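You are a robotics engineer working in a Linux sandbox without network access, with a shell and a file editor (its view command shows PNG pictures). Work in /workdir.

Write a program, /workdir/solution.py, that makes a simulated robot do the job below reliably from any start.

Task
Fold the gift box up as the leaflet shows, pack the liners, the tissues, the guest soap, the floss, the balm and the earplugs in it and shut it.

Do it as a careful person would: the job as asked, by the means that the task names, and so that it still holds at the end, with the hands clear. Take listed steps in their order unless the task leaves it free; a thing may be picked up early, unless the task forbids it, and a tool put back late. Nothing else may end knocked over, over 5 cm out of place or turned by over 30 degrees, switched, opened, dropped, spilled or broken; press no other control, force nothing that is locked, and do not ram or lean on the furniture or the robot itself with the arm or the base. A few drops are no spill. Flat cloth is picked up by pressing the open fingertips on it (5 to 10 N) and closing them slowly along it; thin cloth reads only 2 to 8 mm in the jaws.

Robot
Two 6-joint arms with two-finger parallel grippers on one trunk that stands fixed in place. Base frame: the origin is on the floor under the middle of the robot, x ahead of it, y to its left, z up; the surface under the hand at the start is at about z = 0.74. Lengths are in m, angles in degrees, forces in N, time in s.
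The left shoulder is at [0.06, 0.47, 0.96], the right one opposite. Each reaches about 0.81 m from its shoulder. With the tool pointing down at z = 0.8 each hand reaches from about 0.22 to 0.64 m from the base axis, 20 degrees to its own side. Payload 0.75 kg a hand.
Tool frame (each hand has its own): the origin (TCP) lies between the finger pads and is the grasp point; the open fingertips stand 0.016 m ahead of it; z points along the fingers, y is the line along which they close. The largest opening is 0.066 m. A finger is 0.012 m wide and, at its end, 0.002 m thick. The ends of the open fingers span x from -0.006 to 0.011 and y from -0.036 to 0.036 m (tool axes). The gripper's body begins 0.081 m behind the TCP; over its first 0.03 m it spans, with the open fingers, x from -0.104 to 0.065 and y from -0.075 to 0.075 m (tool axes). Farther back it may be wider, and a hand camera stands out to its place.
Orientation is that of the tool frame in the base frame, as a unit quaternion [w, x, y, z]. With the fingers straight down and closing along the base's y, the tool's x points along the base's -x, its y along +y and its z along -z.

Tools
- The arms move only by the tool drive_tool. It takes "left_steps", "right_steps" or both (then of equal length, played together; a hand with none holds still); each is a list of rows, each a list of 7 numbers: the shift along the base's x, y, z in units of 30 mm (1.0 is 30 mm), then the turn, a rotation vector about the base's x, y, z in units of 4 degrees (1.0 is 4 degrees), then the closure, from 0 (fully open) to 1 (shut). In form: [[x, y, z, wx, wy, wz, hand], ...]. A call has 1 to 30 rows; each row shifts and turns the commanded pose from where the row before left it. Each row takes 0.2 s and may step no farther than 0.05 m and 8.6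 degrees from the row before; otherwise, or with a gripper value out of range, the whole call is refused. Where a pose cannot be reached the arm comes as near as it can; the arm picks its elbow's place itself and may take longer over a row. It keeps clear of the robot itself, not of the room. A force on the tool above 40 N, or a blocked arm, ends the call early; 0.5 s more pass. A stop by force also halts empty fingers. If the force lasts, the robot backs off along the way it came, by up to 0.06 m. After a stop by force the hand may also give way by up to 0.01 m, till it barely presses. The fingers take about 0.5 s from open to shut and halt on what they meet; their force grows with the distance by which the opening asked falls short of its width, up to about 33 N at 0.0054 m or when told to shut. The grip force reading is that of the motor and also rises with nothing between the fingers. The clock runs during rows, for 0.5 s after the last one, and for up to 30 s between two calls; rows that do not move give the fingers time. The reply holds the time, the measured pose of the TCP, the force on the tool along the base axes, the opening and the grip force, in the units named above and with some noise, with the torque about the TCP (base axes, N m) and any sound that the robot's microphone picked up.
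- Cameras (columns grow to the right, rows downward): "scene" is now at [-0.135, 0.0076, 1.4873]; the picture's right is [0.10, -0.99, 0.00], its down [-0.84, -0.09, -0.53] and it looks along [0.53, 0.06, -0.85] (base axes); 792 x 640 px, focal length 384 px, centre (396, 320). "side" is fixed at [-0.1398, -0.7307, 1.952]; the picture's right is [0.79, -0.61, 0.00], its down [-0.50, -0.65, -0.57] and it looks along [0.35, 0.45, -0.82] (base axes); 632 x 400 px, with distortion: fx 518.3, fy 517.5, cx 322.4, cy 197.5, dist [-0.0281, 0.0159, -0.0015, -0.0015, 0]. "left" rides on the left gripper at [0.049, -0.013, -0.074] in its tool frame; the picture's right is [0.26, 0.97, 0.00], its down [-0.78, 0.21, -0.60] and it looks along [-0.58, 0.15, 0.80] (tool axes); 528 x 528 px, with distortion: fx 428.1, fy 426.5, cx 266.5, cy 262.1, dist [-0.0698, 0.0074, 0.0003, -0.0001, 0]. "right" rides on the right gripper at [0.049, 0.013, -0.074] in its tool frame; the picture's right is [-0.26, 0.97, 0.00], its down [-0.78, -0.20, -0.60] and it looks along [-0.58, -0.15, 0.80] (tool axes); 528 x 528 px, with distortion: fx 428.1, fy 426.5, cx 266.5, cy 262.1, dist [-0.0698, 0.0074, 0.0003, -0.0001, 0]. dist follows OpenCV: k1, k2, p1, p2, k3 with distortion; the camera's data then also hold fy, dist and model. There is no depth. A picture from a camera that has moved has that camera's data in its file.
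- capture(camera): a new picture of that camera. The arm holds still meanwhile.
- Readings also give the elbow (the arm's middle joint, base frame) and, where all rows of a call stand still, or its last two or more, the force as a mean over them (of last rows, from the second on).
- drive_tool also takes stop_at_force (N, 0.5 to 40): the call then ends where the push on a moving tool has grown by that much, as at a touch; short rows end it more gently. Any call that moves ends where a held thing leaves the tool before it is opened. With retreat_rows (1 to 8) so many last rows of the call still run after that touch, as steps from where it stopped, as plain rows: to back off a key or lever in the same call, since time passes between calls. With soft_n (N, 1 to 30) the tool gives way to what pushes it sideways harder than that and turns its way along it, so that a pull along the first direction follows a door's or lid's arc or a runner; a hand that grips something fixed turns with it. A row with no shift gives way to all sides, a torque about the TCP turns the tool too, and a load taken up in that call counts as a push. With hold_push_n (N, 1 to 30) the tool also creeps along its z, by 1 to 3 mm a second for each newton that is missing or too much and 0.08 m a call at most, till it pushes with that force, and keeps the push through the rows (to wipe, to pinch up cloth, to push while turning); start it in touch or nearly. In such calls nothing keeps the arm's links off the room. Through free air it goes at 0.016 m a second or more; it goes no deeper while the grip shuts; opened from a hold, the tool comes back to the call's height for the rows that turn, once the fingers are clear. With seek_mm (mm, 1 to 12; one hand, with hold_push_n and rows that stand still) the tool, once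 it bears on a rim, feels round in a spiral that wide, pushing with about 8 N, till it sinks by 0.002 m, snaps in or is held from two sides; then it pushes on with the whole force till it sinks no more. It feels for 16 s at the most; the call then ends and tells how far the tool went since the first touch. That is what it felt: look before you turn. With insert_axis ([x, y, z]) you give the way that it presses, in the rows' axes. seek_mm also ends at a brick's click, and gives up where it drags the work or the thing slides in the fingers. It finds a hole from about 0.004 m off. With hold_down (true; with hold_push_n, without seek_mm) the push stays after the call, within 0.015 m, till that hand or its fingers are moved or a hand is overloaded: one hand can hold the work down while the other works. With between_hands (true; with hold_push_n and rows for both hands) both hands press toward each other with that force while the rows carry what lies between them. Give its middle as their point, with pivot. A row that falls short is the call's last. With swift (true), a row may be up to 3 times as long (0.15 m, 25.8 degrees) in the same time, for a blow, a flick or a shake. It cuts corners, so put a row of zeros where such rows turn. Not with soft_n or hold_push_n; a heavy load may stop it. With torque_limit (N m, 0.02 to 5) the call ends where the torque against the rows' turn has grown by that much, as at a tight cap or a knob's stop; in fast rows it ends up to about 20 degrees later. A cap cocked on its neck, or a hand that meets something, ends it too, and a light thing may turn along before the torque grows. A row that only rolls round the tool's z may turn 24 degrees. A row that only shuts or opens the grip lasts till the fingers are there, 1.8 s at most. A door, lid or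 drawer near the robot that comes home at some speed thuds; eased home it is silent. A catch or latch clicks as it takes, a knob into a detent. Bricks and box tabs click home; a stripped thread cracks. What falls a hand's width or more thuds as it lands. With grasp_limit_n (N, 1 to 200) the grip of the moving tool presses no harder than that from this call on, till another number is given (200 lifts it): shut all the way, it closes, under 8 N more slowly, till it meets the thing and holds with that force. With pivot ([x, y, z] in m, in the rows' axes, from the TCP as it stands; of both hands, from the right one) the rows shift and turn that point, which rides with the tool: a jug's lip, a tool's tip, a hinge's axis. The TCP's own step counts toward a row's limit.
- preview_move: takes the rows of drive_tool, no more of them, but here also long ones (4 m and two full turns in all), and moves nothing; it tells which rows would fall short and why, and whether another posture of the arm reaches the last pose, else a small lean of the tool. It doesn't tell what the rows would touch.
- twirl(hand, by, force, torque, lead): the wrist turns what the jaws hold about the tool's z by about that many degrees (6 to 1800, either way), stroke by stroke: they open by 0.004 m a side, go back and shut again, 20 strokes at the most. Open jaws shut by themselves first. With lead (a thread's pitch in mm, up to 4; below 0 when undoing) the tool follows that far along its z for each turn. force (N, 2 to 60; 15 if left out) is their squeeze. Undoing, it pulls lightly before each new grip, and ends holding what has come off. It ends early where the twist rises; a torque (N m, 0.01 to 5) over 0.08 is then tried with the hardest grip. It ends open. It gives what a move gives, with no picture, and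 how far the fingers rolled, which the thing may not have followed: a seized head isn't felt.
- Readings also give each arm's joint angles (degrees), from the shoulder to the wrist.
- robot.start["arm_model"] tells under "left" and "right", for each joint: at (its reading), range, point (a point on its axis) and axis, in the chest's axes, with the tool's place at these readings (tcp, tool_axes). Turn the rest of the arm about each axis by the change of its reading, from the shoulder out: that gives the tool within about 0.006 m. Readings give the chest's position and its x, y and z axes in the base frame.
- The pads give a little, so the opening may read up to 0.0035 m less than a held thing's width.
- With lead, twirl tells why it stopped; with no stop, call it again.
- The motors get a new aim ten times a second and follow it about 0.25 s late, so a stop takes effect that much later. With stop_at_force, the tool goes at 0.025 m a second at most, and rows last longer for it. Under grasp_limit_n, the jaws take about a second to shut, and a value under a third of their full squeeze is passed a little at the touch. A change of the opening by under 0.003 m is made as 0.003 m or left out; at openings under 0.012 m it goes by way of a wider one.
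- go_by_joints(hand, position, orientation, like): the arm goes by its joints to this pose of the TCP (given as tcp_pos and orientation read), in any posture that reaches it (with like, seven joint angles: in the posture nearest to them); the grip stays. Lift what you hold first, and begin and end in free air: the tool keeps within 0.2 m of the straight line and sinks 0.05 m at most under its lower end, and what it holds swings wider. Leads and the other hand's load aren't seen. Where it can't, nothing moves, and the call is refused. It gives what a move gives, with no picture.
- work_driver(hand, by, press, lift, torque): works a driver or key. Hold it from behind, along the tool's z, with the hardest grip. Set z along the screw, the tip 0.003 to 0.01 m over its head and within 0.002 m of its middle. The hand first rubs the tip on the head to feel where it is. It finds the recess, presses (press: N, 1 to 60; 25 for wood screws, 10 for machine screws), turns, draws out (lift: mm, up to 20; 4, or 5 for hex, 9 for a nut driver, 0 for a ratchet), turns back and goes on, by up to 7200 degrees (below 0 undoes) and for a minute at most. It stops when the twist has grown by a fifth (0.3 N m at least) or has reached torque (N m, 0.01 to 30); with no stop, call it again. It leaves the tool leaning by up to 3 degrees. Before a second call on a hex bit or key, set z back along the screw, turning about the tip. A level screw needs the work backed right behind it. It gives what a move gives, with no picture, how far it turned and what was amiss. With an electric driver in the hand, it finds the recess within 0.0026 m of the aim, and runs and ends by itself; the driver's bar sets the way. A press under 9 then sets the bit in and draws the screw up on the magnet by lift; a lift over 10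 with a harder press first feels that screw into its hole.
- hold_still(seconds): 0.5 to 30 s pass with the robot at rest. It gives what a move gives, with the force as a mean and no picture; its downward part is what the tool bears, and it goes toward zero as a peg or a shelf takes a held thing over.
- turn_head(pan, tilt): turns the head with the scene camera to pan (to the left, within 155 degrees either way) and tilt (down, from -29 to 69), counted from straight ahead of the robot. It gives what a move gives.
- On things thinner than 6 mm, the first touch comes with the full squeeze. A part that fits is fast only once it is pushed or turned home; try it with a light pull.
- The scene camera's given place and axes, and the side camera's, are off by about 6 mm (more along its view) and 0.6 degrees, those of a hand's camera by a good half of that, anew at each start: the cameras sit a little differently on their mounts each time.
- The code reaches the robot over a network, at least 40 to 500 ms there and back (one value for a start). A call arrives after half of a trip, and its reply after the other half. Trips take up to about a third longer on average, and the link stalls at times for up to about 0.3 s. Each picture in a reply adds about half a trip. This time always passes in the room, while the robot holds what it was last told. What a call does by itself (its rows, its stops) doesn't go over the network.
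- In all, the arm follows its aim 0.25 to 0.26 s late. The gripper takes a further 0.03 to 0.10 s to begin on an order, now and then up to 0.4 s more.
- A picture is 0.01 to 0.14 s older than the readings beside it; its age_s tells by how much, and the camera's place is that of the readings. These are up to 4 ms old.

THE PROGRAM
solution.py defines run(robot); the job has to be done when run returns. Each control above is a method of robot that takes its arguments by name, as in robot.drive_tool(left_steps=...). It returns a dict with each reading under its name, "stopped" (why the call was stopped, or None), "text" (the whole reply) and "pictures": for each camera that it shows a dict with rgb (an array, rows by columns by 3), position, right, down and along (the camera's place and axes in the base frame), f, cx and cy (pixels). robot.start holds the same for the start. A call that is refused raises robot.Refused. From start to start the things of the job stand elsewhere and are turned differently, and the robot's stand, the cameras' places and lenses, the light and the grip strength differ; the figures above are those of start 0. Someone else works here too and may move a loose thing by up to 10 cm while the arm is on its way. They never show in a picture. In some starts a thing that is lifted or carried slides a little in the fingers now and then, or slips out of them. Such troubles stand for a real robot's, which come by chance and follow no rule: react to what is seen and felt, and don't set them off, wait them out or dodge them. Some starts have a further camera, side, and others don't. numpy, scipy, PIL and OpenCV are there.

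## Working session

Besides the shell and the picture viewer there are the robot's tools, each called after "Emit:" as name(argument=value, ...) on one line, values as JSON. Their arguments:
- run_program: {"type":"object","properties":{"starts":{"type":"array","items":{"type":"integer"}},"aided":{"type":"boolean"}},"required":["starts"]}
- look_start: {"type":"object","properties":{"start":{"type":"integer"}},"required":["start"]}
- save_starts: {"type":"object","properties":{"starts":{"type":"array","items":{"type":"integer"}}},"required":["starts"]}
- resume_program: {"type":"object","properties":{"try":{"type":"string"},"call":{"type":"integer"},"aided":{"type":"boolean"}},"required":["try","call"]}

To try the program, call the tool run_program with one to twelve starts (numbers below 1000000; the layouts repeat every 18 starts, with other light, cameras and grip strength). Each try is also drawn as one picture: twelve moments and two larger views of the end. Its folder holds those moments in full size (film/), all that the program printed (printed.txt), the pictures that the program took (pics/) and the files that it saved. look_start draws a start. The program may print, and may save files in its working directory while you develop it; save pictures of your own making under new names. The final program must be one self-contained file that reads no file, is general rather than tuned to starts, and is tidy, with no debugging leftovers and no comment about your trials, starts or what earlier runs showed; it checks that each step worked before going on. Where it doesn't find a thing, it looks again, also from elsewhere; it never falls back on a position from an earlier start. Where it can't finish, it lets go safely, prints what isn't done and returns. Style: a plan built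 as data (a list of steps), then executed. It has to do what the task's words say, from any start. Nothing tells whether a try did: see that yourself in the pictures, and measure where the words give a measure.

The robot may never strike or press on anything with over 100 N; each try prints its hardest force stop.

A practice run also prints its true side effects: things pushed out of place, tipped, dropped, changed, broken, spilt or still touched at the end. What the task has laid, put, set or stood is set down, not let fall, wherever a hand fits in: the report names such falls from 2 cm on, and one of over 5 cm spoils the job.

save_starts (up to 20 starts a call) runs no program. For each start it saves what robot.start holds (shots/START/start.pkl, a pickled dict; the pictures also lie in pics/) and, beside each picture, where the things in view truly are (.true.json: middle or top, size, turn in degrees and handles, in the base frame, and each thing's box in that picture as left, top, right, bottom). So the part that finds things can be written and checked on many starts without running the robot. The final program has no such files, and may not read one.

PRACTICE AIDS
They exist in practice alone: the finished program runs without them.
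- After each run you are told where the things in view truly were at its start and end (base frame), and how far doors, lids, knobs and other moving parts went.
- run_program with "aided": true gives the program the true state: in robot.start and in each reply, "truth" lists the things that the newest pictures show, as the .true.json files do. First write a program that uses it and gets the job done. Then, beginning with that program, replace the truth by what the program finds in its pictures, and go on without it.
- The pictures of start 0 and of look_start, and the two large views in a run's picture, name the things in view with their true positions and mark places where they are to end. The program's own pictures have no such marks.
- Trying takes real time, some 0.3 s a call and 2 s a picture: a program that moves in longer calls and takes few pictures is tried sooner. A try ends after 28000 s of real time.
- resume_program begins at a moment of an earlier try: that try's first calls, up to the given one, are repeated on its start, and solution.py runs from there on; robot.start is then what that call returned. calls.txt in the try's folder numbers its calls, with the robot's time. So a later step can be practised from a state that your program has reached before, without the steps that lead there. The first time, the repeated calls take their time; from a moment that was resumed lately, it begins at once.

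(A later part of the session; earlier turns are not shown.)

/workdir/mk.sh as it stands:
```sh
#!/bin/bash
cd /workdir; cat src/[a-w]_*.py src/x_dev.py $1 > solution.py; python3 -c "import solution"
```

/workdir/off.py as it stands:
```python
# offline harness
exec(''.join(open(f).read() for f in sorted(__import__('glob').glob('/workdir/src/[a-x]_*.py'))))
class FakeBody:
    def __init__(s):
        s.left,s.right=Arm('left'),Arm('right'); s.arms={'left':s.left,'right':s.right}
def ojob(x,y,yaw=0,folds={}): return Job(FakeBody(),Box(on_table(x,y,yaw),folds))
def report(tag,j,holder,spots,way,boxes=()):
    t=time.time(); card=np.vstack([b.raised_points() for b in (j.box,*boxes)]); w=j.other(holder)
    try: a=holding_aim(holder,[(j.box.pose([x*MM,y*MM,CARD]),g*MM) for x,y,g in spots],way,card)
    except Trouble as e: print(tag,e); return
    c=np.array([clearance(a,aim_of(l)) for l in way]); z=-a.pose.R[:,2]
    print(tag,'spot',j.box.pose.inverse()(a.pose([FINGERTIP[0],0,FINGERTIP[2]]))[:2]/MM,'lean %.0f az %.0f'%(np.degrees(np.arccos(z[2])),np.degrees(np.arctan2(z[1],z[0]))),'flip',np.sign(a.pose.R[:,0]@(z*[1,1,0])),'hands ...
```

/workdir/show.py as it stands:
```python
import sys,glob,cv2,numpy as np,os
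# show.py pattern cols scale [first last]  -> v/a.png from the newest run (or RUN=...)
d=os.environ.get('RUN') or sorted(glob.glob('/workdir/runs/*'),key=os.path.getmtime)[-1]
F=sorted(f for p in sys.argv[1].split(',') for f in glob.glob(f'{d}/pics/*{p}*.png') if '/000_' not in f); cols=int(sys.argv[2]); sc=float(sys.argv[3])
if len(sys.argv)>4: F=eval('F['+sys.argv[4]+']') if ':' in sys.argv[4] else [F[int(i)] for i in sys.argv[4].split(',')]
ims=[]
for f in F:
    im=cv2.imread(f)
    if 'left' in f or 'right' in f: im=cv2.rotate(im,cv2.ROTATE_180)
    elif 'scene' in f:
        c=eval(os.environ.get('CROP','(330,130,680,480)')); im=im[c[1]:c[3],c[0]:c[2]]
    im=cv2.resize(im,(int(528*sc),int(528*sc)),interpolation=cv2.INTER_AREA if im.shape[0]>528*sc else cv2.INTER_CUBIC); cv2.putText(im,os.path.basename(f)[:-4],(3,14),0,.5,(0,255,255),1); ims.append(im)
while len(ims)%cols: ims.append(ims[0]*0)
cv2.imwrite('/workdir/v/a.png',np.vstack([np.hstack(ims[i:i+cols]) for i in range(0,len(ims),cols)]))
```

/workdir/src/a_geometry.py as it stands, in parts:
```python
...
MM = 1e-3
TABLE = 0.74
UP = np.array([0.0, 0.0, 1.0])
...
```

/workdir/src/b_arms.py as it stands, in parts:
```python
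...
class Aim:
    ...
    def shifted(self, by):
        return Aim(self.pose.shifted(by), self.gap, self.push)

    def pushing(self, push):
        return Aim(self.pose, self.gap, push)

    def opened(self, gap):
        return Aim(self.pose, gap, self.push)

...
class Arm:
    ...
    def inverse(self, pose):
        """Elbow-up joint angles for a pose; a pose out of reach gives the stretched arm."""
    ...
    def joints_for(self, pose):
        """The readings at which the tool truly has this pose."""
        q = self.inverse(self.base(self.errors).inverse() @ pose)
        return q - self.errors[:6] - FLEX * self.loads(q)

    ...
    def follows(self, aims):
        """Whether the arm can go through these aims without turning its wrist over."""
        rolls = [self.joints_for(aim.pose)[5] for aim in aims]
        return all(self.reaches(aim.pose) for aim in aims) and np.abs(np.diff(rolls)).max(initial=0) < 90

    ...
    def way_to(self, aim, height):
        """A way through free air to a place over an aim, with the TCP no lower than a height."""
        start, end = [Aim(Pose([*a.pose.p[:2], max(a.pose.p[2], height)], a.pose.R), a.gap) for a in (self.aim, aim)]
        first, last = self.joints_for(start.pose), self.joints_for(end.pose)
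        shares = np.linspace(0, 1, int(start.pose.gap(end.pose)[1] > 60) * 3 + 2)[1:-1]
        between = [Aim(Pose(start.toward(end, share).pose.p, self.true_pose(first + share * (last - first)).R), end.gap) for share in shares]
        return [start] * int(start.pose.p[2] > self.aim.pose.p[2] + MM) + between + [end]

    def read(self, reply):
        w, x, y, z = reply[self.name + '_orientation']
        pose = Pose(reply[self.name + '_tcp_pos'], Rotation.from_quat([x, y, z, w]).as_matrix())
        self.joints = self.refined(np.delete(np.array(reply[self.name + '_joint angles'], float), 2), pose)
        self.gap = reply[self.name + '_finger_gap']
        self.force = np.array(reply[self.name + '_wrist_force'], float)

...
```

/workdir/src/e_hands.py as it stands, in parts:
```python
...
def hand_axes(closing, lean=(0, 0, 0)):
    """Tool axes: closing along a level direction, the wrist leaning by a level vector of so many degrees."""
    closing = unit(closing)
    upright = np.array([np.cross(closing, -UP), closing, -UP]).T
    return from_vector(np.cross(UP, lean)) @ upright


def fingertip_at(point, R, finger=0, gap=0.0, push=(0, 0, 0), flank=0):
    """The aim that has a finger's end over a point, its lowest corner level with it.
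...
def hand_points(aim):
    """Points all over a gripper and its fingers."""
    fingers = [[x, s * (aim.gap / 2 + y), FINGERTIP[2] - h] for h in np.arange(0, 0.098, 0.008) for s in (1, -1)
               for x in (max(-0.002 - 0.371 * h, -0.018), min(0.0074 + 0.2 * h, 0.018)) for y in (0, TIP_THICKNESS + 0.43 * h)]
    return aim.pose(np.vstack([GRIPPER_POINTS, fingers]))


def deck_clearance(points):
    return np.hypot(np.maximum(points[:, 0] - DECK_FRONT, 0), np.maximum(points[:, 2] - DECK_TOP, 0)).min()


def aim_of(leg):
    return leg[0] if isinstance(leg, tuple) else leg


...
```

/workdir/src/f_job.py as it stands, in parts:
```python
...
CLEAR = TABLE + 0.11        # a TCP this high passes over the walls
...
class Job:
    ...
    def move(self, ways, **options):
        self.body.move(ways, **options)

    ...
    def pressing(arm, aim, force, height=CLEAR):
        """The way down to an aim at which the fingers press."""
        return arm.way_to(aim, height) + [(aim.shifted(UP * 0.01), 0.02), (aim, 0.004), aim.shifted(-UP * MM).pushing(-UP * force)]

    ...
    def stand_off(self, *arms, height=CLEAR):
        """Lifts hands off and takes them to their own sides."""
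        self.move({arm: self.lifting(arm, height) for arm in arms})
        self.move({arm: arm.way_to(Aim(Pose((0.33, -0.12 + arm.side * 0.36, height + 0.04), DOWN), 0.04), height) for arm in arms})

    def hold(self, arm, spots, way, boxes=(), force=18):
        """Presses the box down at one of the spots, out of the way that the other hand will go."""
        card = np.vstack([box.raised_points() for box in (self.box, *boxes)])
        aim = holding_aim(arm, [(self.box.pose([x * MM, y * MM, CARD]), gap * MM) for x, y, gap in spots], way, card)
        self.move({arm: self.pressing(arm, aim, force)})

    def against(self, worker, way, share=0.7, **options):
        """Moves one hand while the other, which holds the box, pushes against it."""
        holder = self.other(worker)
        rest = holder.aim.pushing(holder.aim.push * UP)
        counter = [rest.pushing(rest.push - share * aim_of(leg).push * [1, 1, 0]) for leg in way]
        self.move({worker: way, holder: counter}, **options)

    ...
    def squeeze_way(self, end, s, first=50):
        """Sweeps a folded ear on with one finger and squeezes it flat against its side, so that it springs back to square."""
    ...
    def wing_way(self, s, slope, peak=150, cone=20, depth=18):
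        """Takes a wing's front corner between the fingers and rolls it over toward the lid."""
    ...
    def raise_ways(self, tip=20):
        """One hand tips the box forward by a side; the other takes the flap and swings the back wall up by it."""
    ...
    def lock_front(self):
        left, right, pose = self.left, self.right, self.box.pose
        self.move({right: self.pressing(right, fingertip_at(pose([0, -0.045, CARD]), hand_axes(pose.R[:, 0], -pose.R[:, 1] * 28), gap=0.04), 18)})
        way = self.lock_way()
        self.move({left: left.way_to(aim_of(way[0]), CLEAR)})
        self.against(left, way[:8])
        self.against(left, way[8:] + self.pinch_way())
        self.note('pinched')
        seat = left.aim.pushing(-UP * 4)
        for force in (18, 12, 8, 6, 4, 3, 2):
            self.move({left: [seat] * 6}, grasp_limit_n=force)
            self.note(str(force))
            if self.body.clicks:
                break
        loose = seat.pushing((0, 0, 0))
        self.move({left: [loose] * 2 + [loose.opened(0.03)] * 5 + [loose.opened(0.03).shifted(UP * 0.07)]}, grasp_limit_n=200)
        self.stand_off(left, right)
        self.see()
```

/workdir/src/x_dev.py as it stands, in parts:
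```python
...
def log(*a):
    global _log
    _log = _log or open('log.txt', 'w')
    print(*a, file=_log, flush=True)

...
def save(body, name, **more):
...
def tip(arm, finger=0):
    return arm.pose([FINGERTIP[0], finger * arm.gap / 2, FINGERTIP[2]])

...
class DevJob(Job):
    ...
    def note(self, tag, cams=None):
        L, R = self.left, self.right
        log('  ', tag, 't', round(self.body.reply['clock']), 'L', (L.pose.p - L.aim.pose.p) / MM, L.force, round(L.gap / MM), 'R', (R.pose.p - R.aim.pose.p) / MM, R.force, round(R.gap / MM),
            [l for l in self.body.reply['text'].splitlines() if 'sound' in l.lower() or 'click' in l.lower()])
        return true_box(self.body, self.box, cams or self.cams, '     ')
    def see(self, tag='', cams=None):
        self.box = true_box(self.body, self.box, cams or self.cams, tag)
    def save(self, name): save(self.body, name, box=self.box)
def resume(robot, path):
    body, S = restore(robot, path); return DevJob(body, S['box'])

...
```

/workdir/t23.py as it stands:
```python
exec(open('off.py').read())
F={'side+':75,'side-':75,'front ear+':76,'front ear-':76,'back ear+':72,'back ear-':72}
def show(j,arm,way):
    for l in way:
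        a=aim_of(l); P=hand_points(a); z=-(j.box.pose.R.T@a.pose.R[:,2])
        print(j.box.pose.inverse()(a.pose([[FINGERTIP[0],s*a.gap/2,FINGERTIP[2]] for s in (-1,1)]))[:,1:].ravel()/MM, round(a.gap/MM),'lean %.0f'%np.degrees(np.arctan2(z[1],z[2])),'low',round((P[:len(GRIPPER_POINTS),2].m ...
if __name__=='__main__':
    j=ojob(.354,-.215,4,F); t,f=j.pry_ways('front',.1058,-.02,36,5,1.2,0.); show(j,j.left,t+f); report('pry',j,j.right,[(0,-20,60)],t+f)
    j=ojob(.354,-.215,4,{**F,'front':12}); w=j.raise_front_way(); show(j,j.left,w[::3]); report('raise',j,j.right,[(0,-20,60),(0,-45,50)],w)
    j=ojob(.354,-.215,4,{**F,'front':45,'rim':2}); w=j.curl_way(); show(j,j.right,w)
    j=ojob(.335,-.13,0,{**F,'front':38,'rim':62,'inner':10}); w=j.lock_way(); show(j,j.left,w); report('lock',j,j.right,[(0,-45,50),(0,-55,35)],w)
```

Emit:
resume_program(try="071_start16", call=316, aided=true)

```text
start 16: the program ran to its end; ended at 947 s after 11 calls; force stops 0; side effects: none; picture: runs/072_start16/film.png
truly, at the start (base frame, m): gift box middle [0.339, -0.138, 0.741], turned -178.0 degrees; liners middle [0.446, 0.136, 0.757], turned -178.0 degrees; gift box inside top [0.339, -0.139, 0.743], turned -178.0 degrees; tissues middle [0.365, 0.212, 0.757], turned -174.0 degrees; guest soap middle [0.444, 0.214, 0.754], turned 178.0 degrees; floss middle [0.29, 0.132, 0.752], turned 87.0 degrees; balm middle [0.368, 0.134, 0.753], turned 102.0 degrees; earplugs middle [0.288, 0.21, 0.756], turned -176.0 degrees; gift box front wall middle [0.336, -0.036, 0.741], turned to -0.0 degrees (shut 90.0, open 0.0); gift box wall top middle [0.336, -0.008, 0.741], turned to -0.0 degrees (shut 90.0, open 0.0); gift box inner wall middle [0.335, 0.02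, 0.741], turned to -0.0 degrees (shut 90.0, open 0.0); gift box left front ear middle [0.463, -0.032, 0.741], turned to -0.0 degrees (shut 90.0, open 0.0); goods tray middle [0.367, 0.173, 0.746], turned 92.0 degrees; gift box right front ear middle [0.21, -0.039, 0.741], turned to -0.0 degrees (shut 90.0, open 0.0); gift box left side middle [0.466, -0.134, 0.741], turned to 0.0 degrees (shut 90.0, open 0.0); gift box right side middle [0.213, -0.141, 0.741], turned to 0.0 degrees (shut 90.0, open 0.0)
truly, at the end (base frame, m): gift box middle [0.34, -0.138, 0.742], turned -178.0 degrees; liners middle [0.446, 0.136, 0.757], turned -178.0 degrees; gift box inside top [0.34, -0.139, 0.743], turned -178.0 degrees; tissues middle [0.365, 0.212, 0.757], turned -174.0 degrees; guest soap middle [0.444, 0.214, 0.754], turned 178.0 degrees; floss middle [0.29, 0.132, 0.752], turned 87.0 degrees; balm middle [0.368, 0.134, 0.753], turned 102.0 degrees; earplugs middle [0.288, 0.21, 0.756], turned -176.0 degrees; gift box wall top middle [0.337, -0.064, 0.792], turned to 80.2 degrees (shut 90.0, open 0.0); gift box inner wall middle [0.337, -0.068, 0.768], turned to 98.9 degrees (shut 90.0, open 0.0); gift box front wall middle [0.337, -0.061, 0.767], turned to 89.5 degrees (shut 90.0, open 0.0); gift box left front ear middle [0.409, -0.062, 0.767], turned to 89.6 degrees (shut 90.0, open 0.0); gift box right front ear middle [0.265, -0.067, 0.767], turned to 89.6 degrees (shut 90.0, open 0.0); gift box left side middle [0.441, -0.134, 0.767], turned to 89.9 degrees (shut 90.0, open 0.0); gift box right side middle [0.238, -0.141, 0.767], turned to 89.1 degrees (shut 90.0, open 0.0); gift box lid flap middle [0.349, -0.428, 0.742], turned to -0.1 degrees (shut 90.0, open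 0.0)
truly, parts that move: gift box front wall turns from 90 (shut) to 0 (open) degrees: -0 at the start, -0 to 90.5 on the way, 89.5 at the end; gift box wall top turns from 90 (shut) to 0 (open) degrees: -0 at the start, -0 to 87.7 on the way, 80.2 at the end; gift box inner wall turns from 90 (shut) to 0 (open) degrees: -0 at the start, -0 to 109.5 on the way, 98.9 at the end; gift box left front ear turns from 90 (shut) to 0 (open) degrees: -0 at the start, -0 to 90.1 on the way, 89.6 at the end; gift box right front ear turns from 90 (shut) to 0 (open) degrees: -0 at the start, -0 to 90.1 on the way, 89.6 at the end; gift box left side turns from 90 (shut) to 0 (open) degrees: 0 at the start, 0 to 89.9 on the way, 89.9 at the end; gift box right side turns from 90 (shut) to 0 (open) degrees: 0 at the start, 0 to 89.1 on the way, 89.1 at the end; gift box lid flap turns from 90 (shut) to 0 (open) degrees: -0.2 at the start, -0.2 to -0.1 on the way, -0.1 at the end
```

```bash
cd /workdir; ./lg
```

```text
begin call 317 box [ 339.9 -137.7] 1.8 tilt 0 {'back ear-': 74.8, 'back ear+': 85.4}
   #318 drive_tool: heard: click, click
   3 t 940 L [-2.  -0.6 -1.7] [-3.6  6.4  8.2] 20 R [ 2.2 -2.   4.6] [ 3.4  0.7 -4.8] 40 ['heard: click, click']
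      call 319 box [ 339.7 -137.7] 1.8 tilt 0 {'rim': 80.1, 'inner': 98.9, 'front': 90.4, 'front ear+': 89.9, 'front ear-': 89.9, 'side+': 89.9, 'side-': 89.1}
[-2.  71.4 54. ]
   8 t 941 L [-1.9 -0.8 -1.8] [-1.1  3.1 13.9] 20 R [ 2.3 -2.1  5. ] [ 2.4  1.1 -5.3] 40 []
      call 321 box [ 339.7 -137.7] 1.8 tilt 0 {'rim': 80.1, 'inner': 98.9, 'front': 90.5, 'front ear+': 90.1, 'front ear-': 90.1, 'side+': 89.9, 'side-': 89.1}
[-1.9 71.1 53.9]
   14 t 943 L [-2.  -0.1 -1.9] [-3.2  7.4 17.7] 20 R [ 2.6 -2.4  5.3] [ 3.3  0.6 -4.4] 40 []
      call 323 box [ 339.7 -137.7] 1.8 tilt 0 {'rim': 80.1, 'inner': 98.9, 'front': 89.6, 'front ear+': 89.6, 'front ear-': 89.6, 'side+': 89.9, 'side-': 89.1}
[-2.  71.9 53.7]
   20 t 945 L [-1.9 -0.5 -2. ] [ 5.2 -6.7 24.9] 20 R [ 2.8 -2.5  5.6] [ 3.7  0.3 -3.4] 40 []
      call 325 box [ 339.7 -137.8] 1.8 tilt 0 {'rim': 80.1, 'inner': 98.9, 'front': 90.0, 'front ear+': 89.6, 'front ear-': 89.6, 'side+': 89.9, 'side-': 89.1}
[-1.9 71.4 53.6]
   off t 947 L [-2.1 -0.8 -0.2] [ 3.2 -3.4 -5.6] 20 R [ 2.7 -2.3  6.2] [ 3.5 -0.5 -3.5] 40 []
      call 327 box [ 339.7 -137.6] 1.9 tilt 0 {'rim': 80.2, 'inner': 98.9, 'front': 89.5, 'front ear+': 89.6, 'front ear-': 89.6, 'side+': 89.9, 'side-': 89.1}
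```

```bash
cd /workdir; python3 - <<'E'
s=open('src/f_job.py').read()
i=s.index("        self.note('pinched')")
s=s[:i]+'''        self.seat_tabs()
        self.stand_off(left, right)
        self.see()

    def seat_tabs(self):
        """Eases the pinch on the double wall while pushing it down, then presses on its top, till the tabs click."""
        left, pose, before = self.left, self.box.pose, self.body.clicks
        pinch = left.aim.pushing((0, 0, 0))
        self.move({left: [pinch] * 4}, grasp_limit_n=10)
        self.move({left: [pinch] * 3 + [pinch.shifted(UP * 0.007)] * 3 + [pinch.shifted(UP * 0.003).pushing(-UP * 7)] * 6 + [pinch] * 2}, grasp_limit_n=4)
        self.note('seated')
        self.move({left: [pinch.opened(0.016)] * 4 + [pinch.opened(0.03), pinch.opened(0.03).shifted(UP * 0.07)]}, grasp_limit_n=200)
        if self.body.clicks == before:
            top = fingertip_at(pose([0, 0.072, 0.054]), hand_axes(pose.R[:, 0], pose.R[:, 1] * 20), gap=0.02)
            self.move({left: self.pressing(left, top, 10, TABLE + 0.08) + [top.pushing(-UP * 10)] * 2})
        return self.body.clicks > before
'''
open('src/f_job.py','w').write(s)
E
cat > exp.py <<'E'
def run(robot):
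    j=resume(robot,'071_start16/D'); L,R=j.left,j.right
    j.cams=('scene',); j.see('begin')
    w=j.squeeze_way('back',-1); j.hold(L,[(0,20,50)],w)
    j.move({R:R.way_to(aim_of(w[0]),TABLE+.1)})
    for a,b in ((0,2),(2,9),(9,13),(13,16),(16,21),(21,40)):
        j.against(R,w[a:b],grasp_limit_n=15); j.note('%d'%b,('scene','right')); log('   tips',[j.box.pose.inverse()(tip(R,f))/MM for f in (-1,1)], R.aim.gap)
    j.stand_off(L,R); j.see(); j.save('D')
E
./mk.sh exp.py
```

```text
(no output)
```

Emit:
resume_program(try="071_start16", call=322, aided=true)

```text
start 16: the program ran to its end; ended at 978 s after 24 calls; force stops 0; side effects: none; picture: runs/073_start16/film.png
truly, at the start (base frame, m): gift box middle [0.339, -0.138, 0.741], turned -178.0 degrees; liners middle [0.446, 0.136, 0.757], turned -178.0 degrees; gift box inside top [0.339, -0.139, 0.743], turned -178.0 degrees; tissues middle [0.365, 0.212, 0.757], turned -174.0 degrees; guest soap middle [0.444, 0.214, 0.754], turned 178.0 degrees; floss middle [0.29, 0.132, 0.752], turned 87.0 degrees; balm middle [0.368, 0.134, 0.753], turned 102.0 degrees; earplugs middle [0.288, 0.21, 0.756], turned -176.0 degrees; gift box front wall middle [0.336, -0.036, 0.741], turned to -0.0 degrees (shut 90.0, open 0.0); gift box wall top middle [0.336, -0.008, 0.741], turned to -0.0 degrees (shut 90.0, open 0.0); gift box inner wall middle [0.335, 0.02, 0.741], turned to -0.0 degrees (shut 90.0, open 0.0); gift box left front ear middle [0.463, -0.032, 0.741], turned to -0.0 degrees (shut 90.0, open 0.0); goods tray middle [0.367, 0.173, 0.746], turned 92.0 degrees; gift box right front ear middle [0.21, -0.039, 0.741], turned to -0.0 degrees (shut 90.0, open 0.0); gift box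 left side middle [0.466, -0.134, 0.741], turned to 0.0 degrees (shut 90.0, open 0.0); gift box right side middle [0.213, -0.141, 0.741], turned to 0.0 degrees (shut 90.0, open 0.0)
truly, at the end (base frame, m): gift box middle [0.382, -0.121, 0.742], turned -176.0 degrees; liners middle [0.446, 0.136, 0.757], turned -178.0 degrees; gift box inside top [0.382, -0.123, 0.743], turned -176.0 degrees; tissues middle [0.365, 0.212, 0.757], turned -174.0 degrees; guest soap middle [0.444, 0.214, 0.754], turned 178.0 degrees; floss middle [0.29, 0.132, 0.752], turned 87.0 degrees; balm middle [0.368, 0.134, 0.753], turned 102.0 degrees; earplugs middle [0.288, 0.21, 0.756], turned -176.0 degrees; goods tray middle [0.367, 0.173, 0.746], turned 92.0 degrees; gift box lid flap middle [0.4, -0.411, 0.742], turned to 0.5 degrees (shut 90.0, open 0.0); gift box right lid wing middle [0.279, -0.33, 0.742], turned to 0.4 degrees (shut 90.0, open 0.0); gift box lid middle [0.394, -0.319, 0.741], turned to 0.4 degrees (shut 90.0, open 0.0); gift box left lid wing middle [0.51, -0.315, 0.742], turned to 0.3 degrees (shut 90.0, open 0.0); gift box wall top middle [0.377, -0.048, 0.791], turned to 95.0 degrees (shut 90.0, open 0.0); gift box back wall middle [0.388, -0.223, 0.742], turned to -0.5 degrees (shut 90.0, open 0.0); gift box front wall middle [0.377, -0.044, 0.767], turned to 89.4 degrees (shut 90.0, open 0.0)
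truly, parts that move: gift box front wall turns from 90 (shut) to 0 (open) degrees: -0 at the start, -0 to 89.6 on the way, 89.4 at the end; gift box wall top turns from 90 (shut) to 0 (open) degrees: -0 at the start, -0 to 95 on the way, 95 at the end; gift box inner wall turns from 90 (shut) to 0 (open) degrees: -0 at the start, -0 to 84.3 on the way, 84.2 at the end; gift box left front ear turns from 90 (shut) to 0 (open) degrees: -0 at the start, -0 to -0 on the way, -0 at the end; gift box right front ear turns from 90 (shut) to 0 (open) degrees: -0 at the start, -0 to 89.6 on the way, 89.6 at the end; gift box left side turns from 90 (shut) to 0 (open) degrees: 0 at the start, 0 to 89.9 on the way, 89.9 at the end; gift box right side turns from 90 (shut) to 0 (open) degrees: 0 at the start, 0 to 90.8 on the way, 89.8 at the end; gift box lid flap turns from 90 (shut) to 0 (open) degrees: -0.2 at the start, -0.2 to 0.5 on the way, 0.5 at the end
```

```bash
cd /workdir; ./lg; python3 show.py right 3 0.6
```

```text
begin call 323 box [ 379.4 -133.7] 0.9 tilt 0 {'back ear-': 74.8, 'rim': 78.1}
   #324 drive_tool: heard: click, click
   2 t 960 L [-0.5 -8.5 12.2] [-6.6  6.  26.1] 50 R [ 1.2 -3.2  4. ] [0.9 2.3 4.2] 37 []
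      call 328 box [ 379.2 -133.4] 0.9 tilt 0 {'back ear-': 74.8, 'front': 89.5, 'rim': 94.9, 'side+': 89.9, 'side-': 90.0, 'back ear+': 85.3, 'inner': 84.3}
   tips [array([ -88. , -113.9,   36.8]), array([-125.4, -114. ,   36.8])] 0.037514835797743264
   9 t 963 L [-0.6 -8.6 12.3] [ 4.3 -6.2 24.6] 50 R [-0.1 -0.8  4.7] [-5.5 -6.7  2.1] 57 []
      call 331 box [ 379.2 -133.4] 0.9 tilt 0 {'back ear-': 95.6, 'inner': 84.3, 'front': 89.5, 'rim': 94.9, 'side-': 90.0, 'side+': 89.9, 'back ear+': 85.3, 'front ear-': 89.6}
   tips [array([-66.3, -76.2,  36.9]), array([-123.7,  -76.2,   36.5])] 0.05850323016646572
   13 t 965 L [-0.3 -8.5 12.2] [ 2.  -5.1 24.3] 50 R [-2.5 -1.9  3.8] [-6.8 -9.   2.4] 35 []
      call 334 box [ 379.9 -132.7] 1.5 tilt 0 {'back ear-': 131.4, 'inner': 84.3, 'front': 89.5, 'rim': 94.9, 'side-': 90.2, 'front ear-': 89.6, 'side+': 89.9}
   tips [array([-71.6, -53.1,  32.7]), array([-106.2,  -53.3,   32.7])] 0.03262906862789247
   16 t 966 L [ 0.1 -7.9 10.4] [  9.5 -13.1  25.1] 50 R [ 0.1 -4.5  3.1] [-4.5 -8.2  3.2] 16 []
      call 337 box [ 382.1 -129.4] 3.1 tilt 0 {'back ear-': 159.7, 'side-': 90.8, 'inner': 84.2, 'front': 89.5, 'rim': 94.9, 'front ear-': 89.6, 'side+': 89.9, 'back ear+': 85.3}
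   tips [array([-85.5, -42.3,  32.4]), array([-102. ,  -42.4,   32.5])] 0.016444047299153833
   CLOSE hands/deck [11 42] at [0 0] of 5
   21 t 968 L [-0.  -7.5 10. ] [ 5.2 -6.3 25.4] 50 R [ 2.5 -4.1  3.3] [10.   6.8  0.1] 7 []
      call 340 box [ 382.8 -128.7] 3.7 tilt 0 {'back ear-': 172.0, 'side-': 89.8, 'inner': 84.2, 'front': 89.5, 'rim': 95.0, 'front ear-': 89.6, 'side+': 89.9, 'back ear+': 85.3}
   tips [array([-94. , -39.3,  33.3]), array([-100.7,  -39.3,   33.3])] 0
   40 t 971 L [-0.1 -7.4  9.9] [ 5.  -6.2 25.3] 50 R [ 0.5 -1.3  2.5] [-0.1 -1.8 -7.1] 54 []
      call 343 box [ 382.4 -128.4] 3.6 tilt 0 {'inner': 84.2, 'front': 89.5, 'rim': 95.0, 'back ear-': 94.7, 'front ear-': 89.6, 'side+': 89.9, 'side-': 89.8, 'back ear+': 85.3}
   tips [array([-70.3, -93.8,  85.9]), array([-124.5,  -94. ,   86. ])] 0.05538489732499127
 call 346 box [ 381.8 -120.9] 3.6 tilt 0 {'rim': 95.0, 'front': 89.4}
saved D at call 346
```

View /workdir/v/a.png

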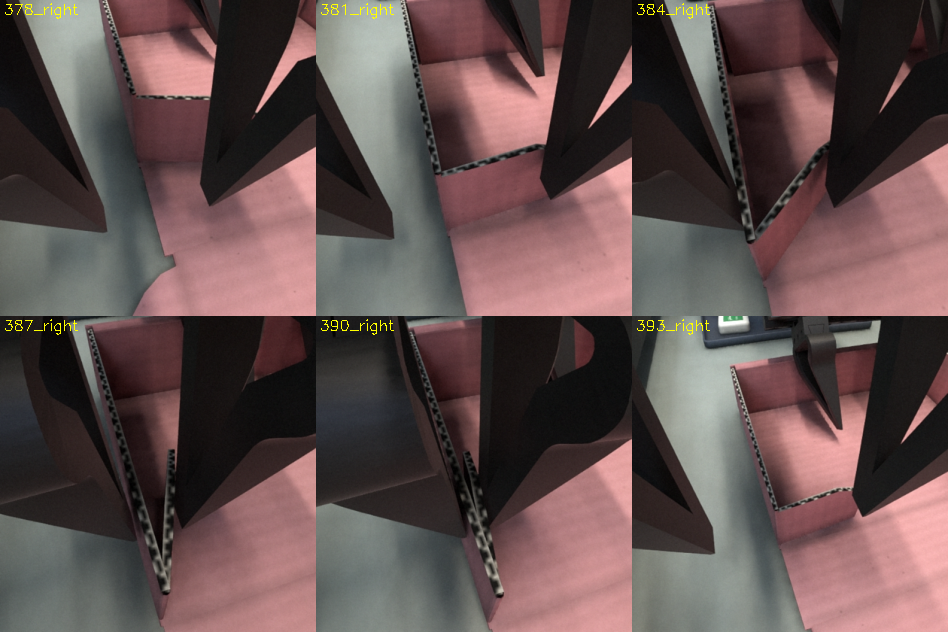

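```bash
cd /workdir; cat > exp.py <<'E'
def run(robot):
    j=resume(robot,'073_start16/D'); L,R=j.left,j.right
    j.cams=('scene',); j.see('begin')
    a,b,c,d=j.raise_ways()
    j.move({L:L.way_to(aim_of(a[0]),CLEAR)+a, R:R.way_to(b[0],CLEAR)},grasp_limit_n=200); j.note('tipped')
    j.move({R:b}); j.note('pinched')
    j.move({L:c[:13],R:d[:13]}); j.note('broken')
    j.move({L:c[13:24],R:d[13:24]}); j.note('up')
    j.move({L:c[24:],R:d[24:]}); j.note('rest')
    o=R.aim.opened(.05); j.move({R:[o]*3+[o.shifted(-o.pose.R[:,2]*.05)]}); j.note('off',('scene','right'))
    j.see('end'); j.save('back')
E
./mk.sh exp.py
```

```text
(no output)
```

Emit:
resume_program(try="073_start16", call=346, aided=true)

```text
start 16: the program ran to its end; ended at 1001 s after 16 calls; force stops 0; side effects: care box right side is still touched; picture: runs/074_start16/film.png
truly, at the start (base frame, m): gift box middle [0.339, -0.138, 0.741], turned -178.0 degrees; liners middle [0.446, 0.136, 0.757], turned -178.0 degrees; gift box inside top [0.339, -0.139, 0.743], turned -178.0 degrees; tissues middle [0.365, 0.212, 0.757], turned -174.0 degrees; guest soap middle [0.444, 0.214, 0.754], turned 178.0 degrees; floss middle [0.29, 0.132, 0.752], turned 87.0 degrees; balm middle [0.368, 0.134, 0.753], turned 102.0 degrees; earplugs middle [0.288, 0.21, 0.756], turned -176.0 degrees; gift box front wall middle [0.336, -0.036, 0.741], turned to -0.0 degrees (shut 90.0, open 0.0); gift box wall top middle [0.336, -0.008, 0.741], turned to -0.0 degrees (shut 90.0, open 0.0); gift box inner wall middle [0.335, 0.02, 0.741], turned to -0.0 degrees (shut 90.0, open 0.0); gift box left front ear middle [0.463, -0.032, 0.741], turned to -0.0 degrees (shut 90.0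, open 0.0); goods tray middle [0.367, 0.173, 0.746], turned 92.0 degrees; gift box right front ear middle [0.21, -0.039, 0.741], turned to -0.0 degrees (shut 90.0, open 0.0); gift box left side middle [0.466, -0.134, 0.741], turned to 0.0 degrees (shut 90.0, open 0.0); gift box right side middle [0.213, -0.141, 0.741], turned to 0.0 degrees (shut 90.0, open 0.0)
truly, at the end (base frame, m): gift box middle [0.386, -0.121, 0.742], turned -177.0 degrees; gift box inside top [0.386, -0.123, 0.743], turned -177.0 degrees; tissues middle [0.365, 0.212, 0.757], turned -174.0 degrees; guest soap middle [0.444, 0.214, 0.754], turned 178.0 degrees; floss middle [0.29, 0.132, 0.752], turned 87.0 degrees; balm middle [0.368, 0.134, 0.753], turned 102.0 degrees; earplugs middle [0.288, 0.21, 0.756], turned -176.0 degrees; gift box right side middle [0.284, -0.127, 0.767], turned to 89.8 degrees (shut 90.0, open 0.0); gift box right back ear middle [0.316, -0.196, 0.767], turned to 94.6 degrees (shut 90.0, open 0.0); gift box inner wall middle [0.381, -0.052, 0.766], turned to 84.3 degrees (shut 90.0, open 0.0); gift box wall top middle [0.381, -0.048, 0.791], turned to 94.9 degrees (shut 90.0, open 0.0); gift box front wall middle [0.381, -0.044, 0.767], turned to 89.5 degrees (shut 90.0, open 0.0); gift box back wall middle [0.391, -0.22, 0.754], turned to 29.6 degrees (shut 90.0, open 0.0); gift box lid flap middle [0.401, -0.383, 0.847], turned to 0.5 degrees (shut 90.0, open 0.0); gift box right lid wing middle [0.281, -0.313, 0.803], turned to 0.4 degrees (shut 90.0, open 0.0); gift box left back ear middle [0.463, -0.192, 0.767], turned to 86.2 degrees (shut 90.0, open 0.0)
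truly, parts that move: gift box front wall turns from 90 (shut) to 0 (open) degrees: -0 at the start, -0 to 89.5 on the way, 89.5 at the end; gift box wall top turns from 90 (shut) to 0 (open) degrees: -0 at the start, -0 to 95 on the way, 94.9 at the end; gift box inner wall turns from 90 (shut) to 0 (open) degrees: -0 at the start, -0 to 84.3 on the way, 84.3 at the end; gift box left front ear turns from 90 (shut) to 0 (open) degrees: -0 at the start, -0 to -0 on the way, -0 at the end; gift box right front ear turns from 90 (shut) to 0 (open) degrees: -0 at the start, -0 to -0 on the way, -0 at the end; gift box left side turns from 90 (shut) to 0 (open) degrees: 0 at the start, 0 to 89.9 on the way, 89.9 at the end; gift box right side turns from 90 (shut) to 0 (open) degrees: 0 at the start, 0 to 90.8 on the way, 89.8 at the end; gift box lid flap turns from 90 (shut) to 0 (open) degrees: -0.2 at the start, -1.7 to 0.9 on the way, 0.5 at the end
```

```bash
cd /workdir; ./lg
```

```text
begin call 347 box [ 381.8 -120.9] 3.6 tilt 0 {'rim': 95.0, 'front': 89.4}
   tipped t 987 L [-3.1  0.3 -1.5] [ 5.3 -9.7 -8.7] 2 R [ 0.8 -2.2  5.5] [-5.3  3.8  3.1] 66 []
      call 350 box [ 381.7 -108.3] 3.2 tilt 19 {'side-': 89.8, 'back ear-': 94.6, 'inner': 84.2, 'rim': 94.9, 'front': 89.5, 'back': -1.3, 'back ear+': 85.3}
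   pinched t 990 L [-2.6  0.8 -1.3] [ 3.2 -6.3 -6.5] 2 R [ 0.5 -1.7  3.7] [ 3.3 -3.8  4. ] 2 []
      call 352 box [ 381.9 -107.9] 3.5 tilt 19 {'side-': 89.8, 'flap': 0.9, 'back ear-': 94.6, 'lid': -1.8, 'inner': 84.2, 'rim': 94.9, 'front': 89.5, 'back': -3.3}
   broken t 993 L [-0.4  1.6 -4. ] [-6.5 14.2 10.2] 2 R [ 0.6 -3.4  3.7] [ 9.9 -5.2 -2.9] 2 []
      call 354 box [ 385.8 -120.8] 2.8 tilt 1 {'side-': 89.8, 'flap': -1.7, 'back ear-': 94.6, 'lid': 12.9, 'rim': 94.9, 'front': 89.5, 'back': 32.1}
   up t 996 L [-0.3  1.2 -4. ] [-3.9 11.7 10.2] 2 R [ 2.7 -2.3  7.3] [-6.5 -8.2  2.3] 2 []
      call 356 box [ 385.9 -121. ] 3.1 tilt 0 {'side-': 89.8, 'flap': -0.7, 'back ear-': 94.6, 'lid': 14.6, 'back': 84.4, 'rim': 94.9, 'front': 89.5}
   rest t 998 L [-0.8  1.  -4.1] [-5.1 11.9 10.2] 2 R [ 2.6 -2.7  6.1] [ 4.7 -3.8 10.8] 2 []
      call 358 box [ 385.6 -121. ] 3.3 tilt 0 {'side-': 89.8, 'back ear-': 94.6, 'lid': 5.1, 'back': 55.7, 'rim': 94.9, 'front': 89.5}
   off t 1000 L [-1.   0.8 -4. ] [-2.8 10.3 10.6] 2 R [-1.6 -0.2  2.8] [-0.2  1.  -6. ] 50 []
      call 361 box [ 385.5 -120.8] 3.3 tilt 0 {'side-': 89.8, 'back ear-': 94.6, 'rim': 94.9, 'front': 89.5, 'back': 29.6, 'back ear+': 86.2, 'inner': 84.2}
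end call 362 box [ 385.6 -120.9] 3.4 tilt 0 {'side-': 89.8, 'back ear-': 94.6, 'inner': 84.2, 'rim': 94.9, 'front': 89.5, 'back': 29.6, 'back ear+': 86.2}
saved back at call 362
```

```bash
cd /workdir; cat > t26.py <<'E'
exec(open('t23.py').read().split("if __name__")[0])
F={'side+':89,'side-':89,'front ear+':90,'front ear-':90,'back ear+':85,'back ear-':90,'front':90,'rim':90,'inner':90,'back':30}
j=ojob(.385,-.125,0,F); R=j.right
for s in (1,-1):
  for slope in (30,45):
    for w in j.wing_way(s,slope,160):
        Q=np.array([R.joints_for(aim_of(a).pose) for a in w]); P=np.vstack([hand_points(aim_of(a)) for a in w])
        print(s,slope,R.follows([aim_of(a) for a in w]),'min',Q.min(0),'max',Q.max(0),'low',round((P[:,2].min()-TABLE)/MM),'deck',round(deck_clearance(P)/MM))
E
python3 t26.py
```

```text
1 30 False min [  -8.7   20.5   59.9   42.    47.7 -171.2] max [  1.3  56.3 126.4  85.5 102.1 178. ] low 56 deck 144
1 30 True min [ -9.   21.3  61.9  41.9  48.  -44.2] max [  0.8  55.2 125.3  84.9 101.6 151.7] low 56 deck 177
1 45 False min [  -8.7   11.8   59.9   26.7   35.3 -174.7] max [ 12.3  56.3 124.8  67.3 102.1 175.9] low 56 deck 164
1 45 True min [ -9.   12.4  61.9  26.8  35.8 -19.6] max [ 11.6  55.2 123.8  66.7 101.6 162.7] low 56 deck 196
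-1 30 True min [ -38.   -11.9  126.9   48.6   44.  -106.5] max [  1.4  23.2 165.6  97.1  72.5 110. ] low 56 deck 0
-1 30 False min [ -38.7  -12.8  125.9   48.7   43.6 -170.2] max [  2.5  23.6 166.6  98.   72.7 178.5] low 56 deck 0
-1 45 True min [ -38.   -20.9  125.4   28.9   26.3 -106.5] max [ 22.8  20.1 166.   96.3  68.  134. ] low 56 deck 0
-1 45 False min [ -38.7  -21.1  124.3   28.6   25.4 -178.1] max [ 24.3  20.7 167.   97.7  68.1 165.6] low 56 deck 0
```

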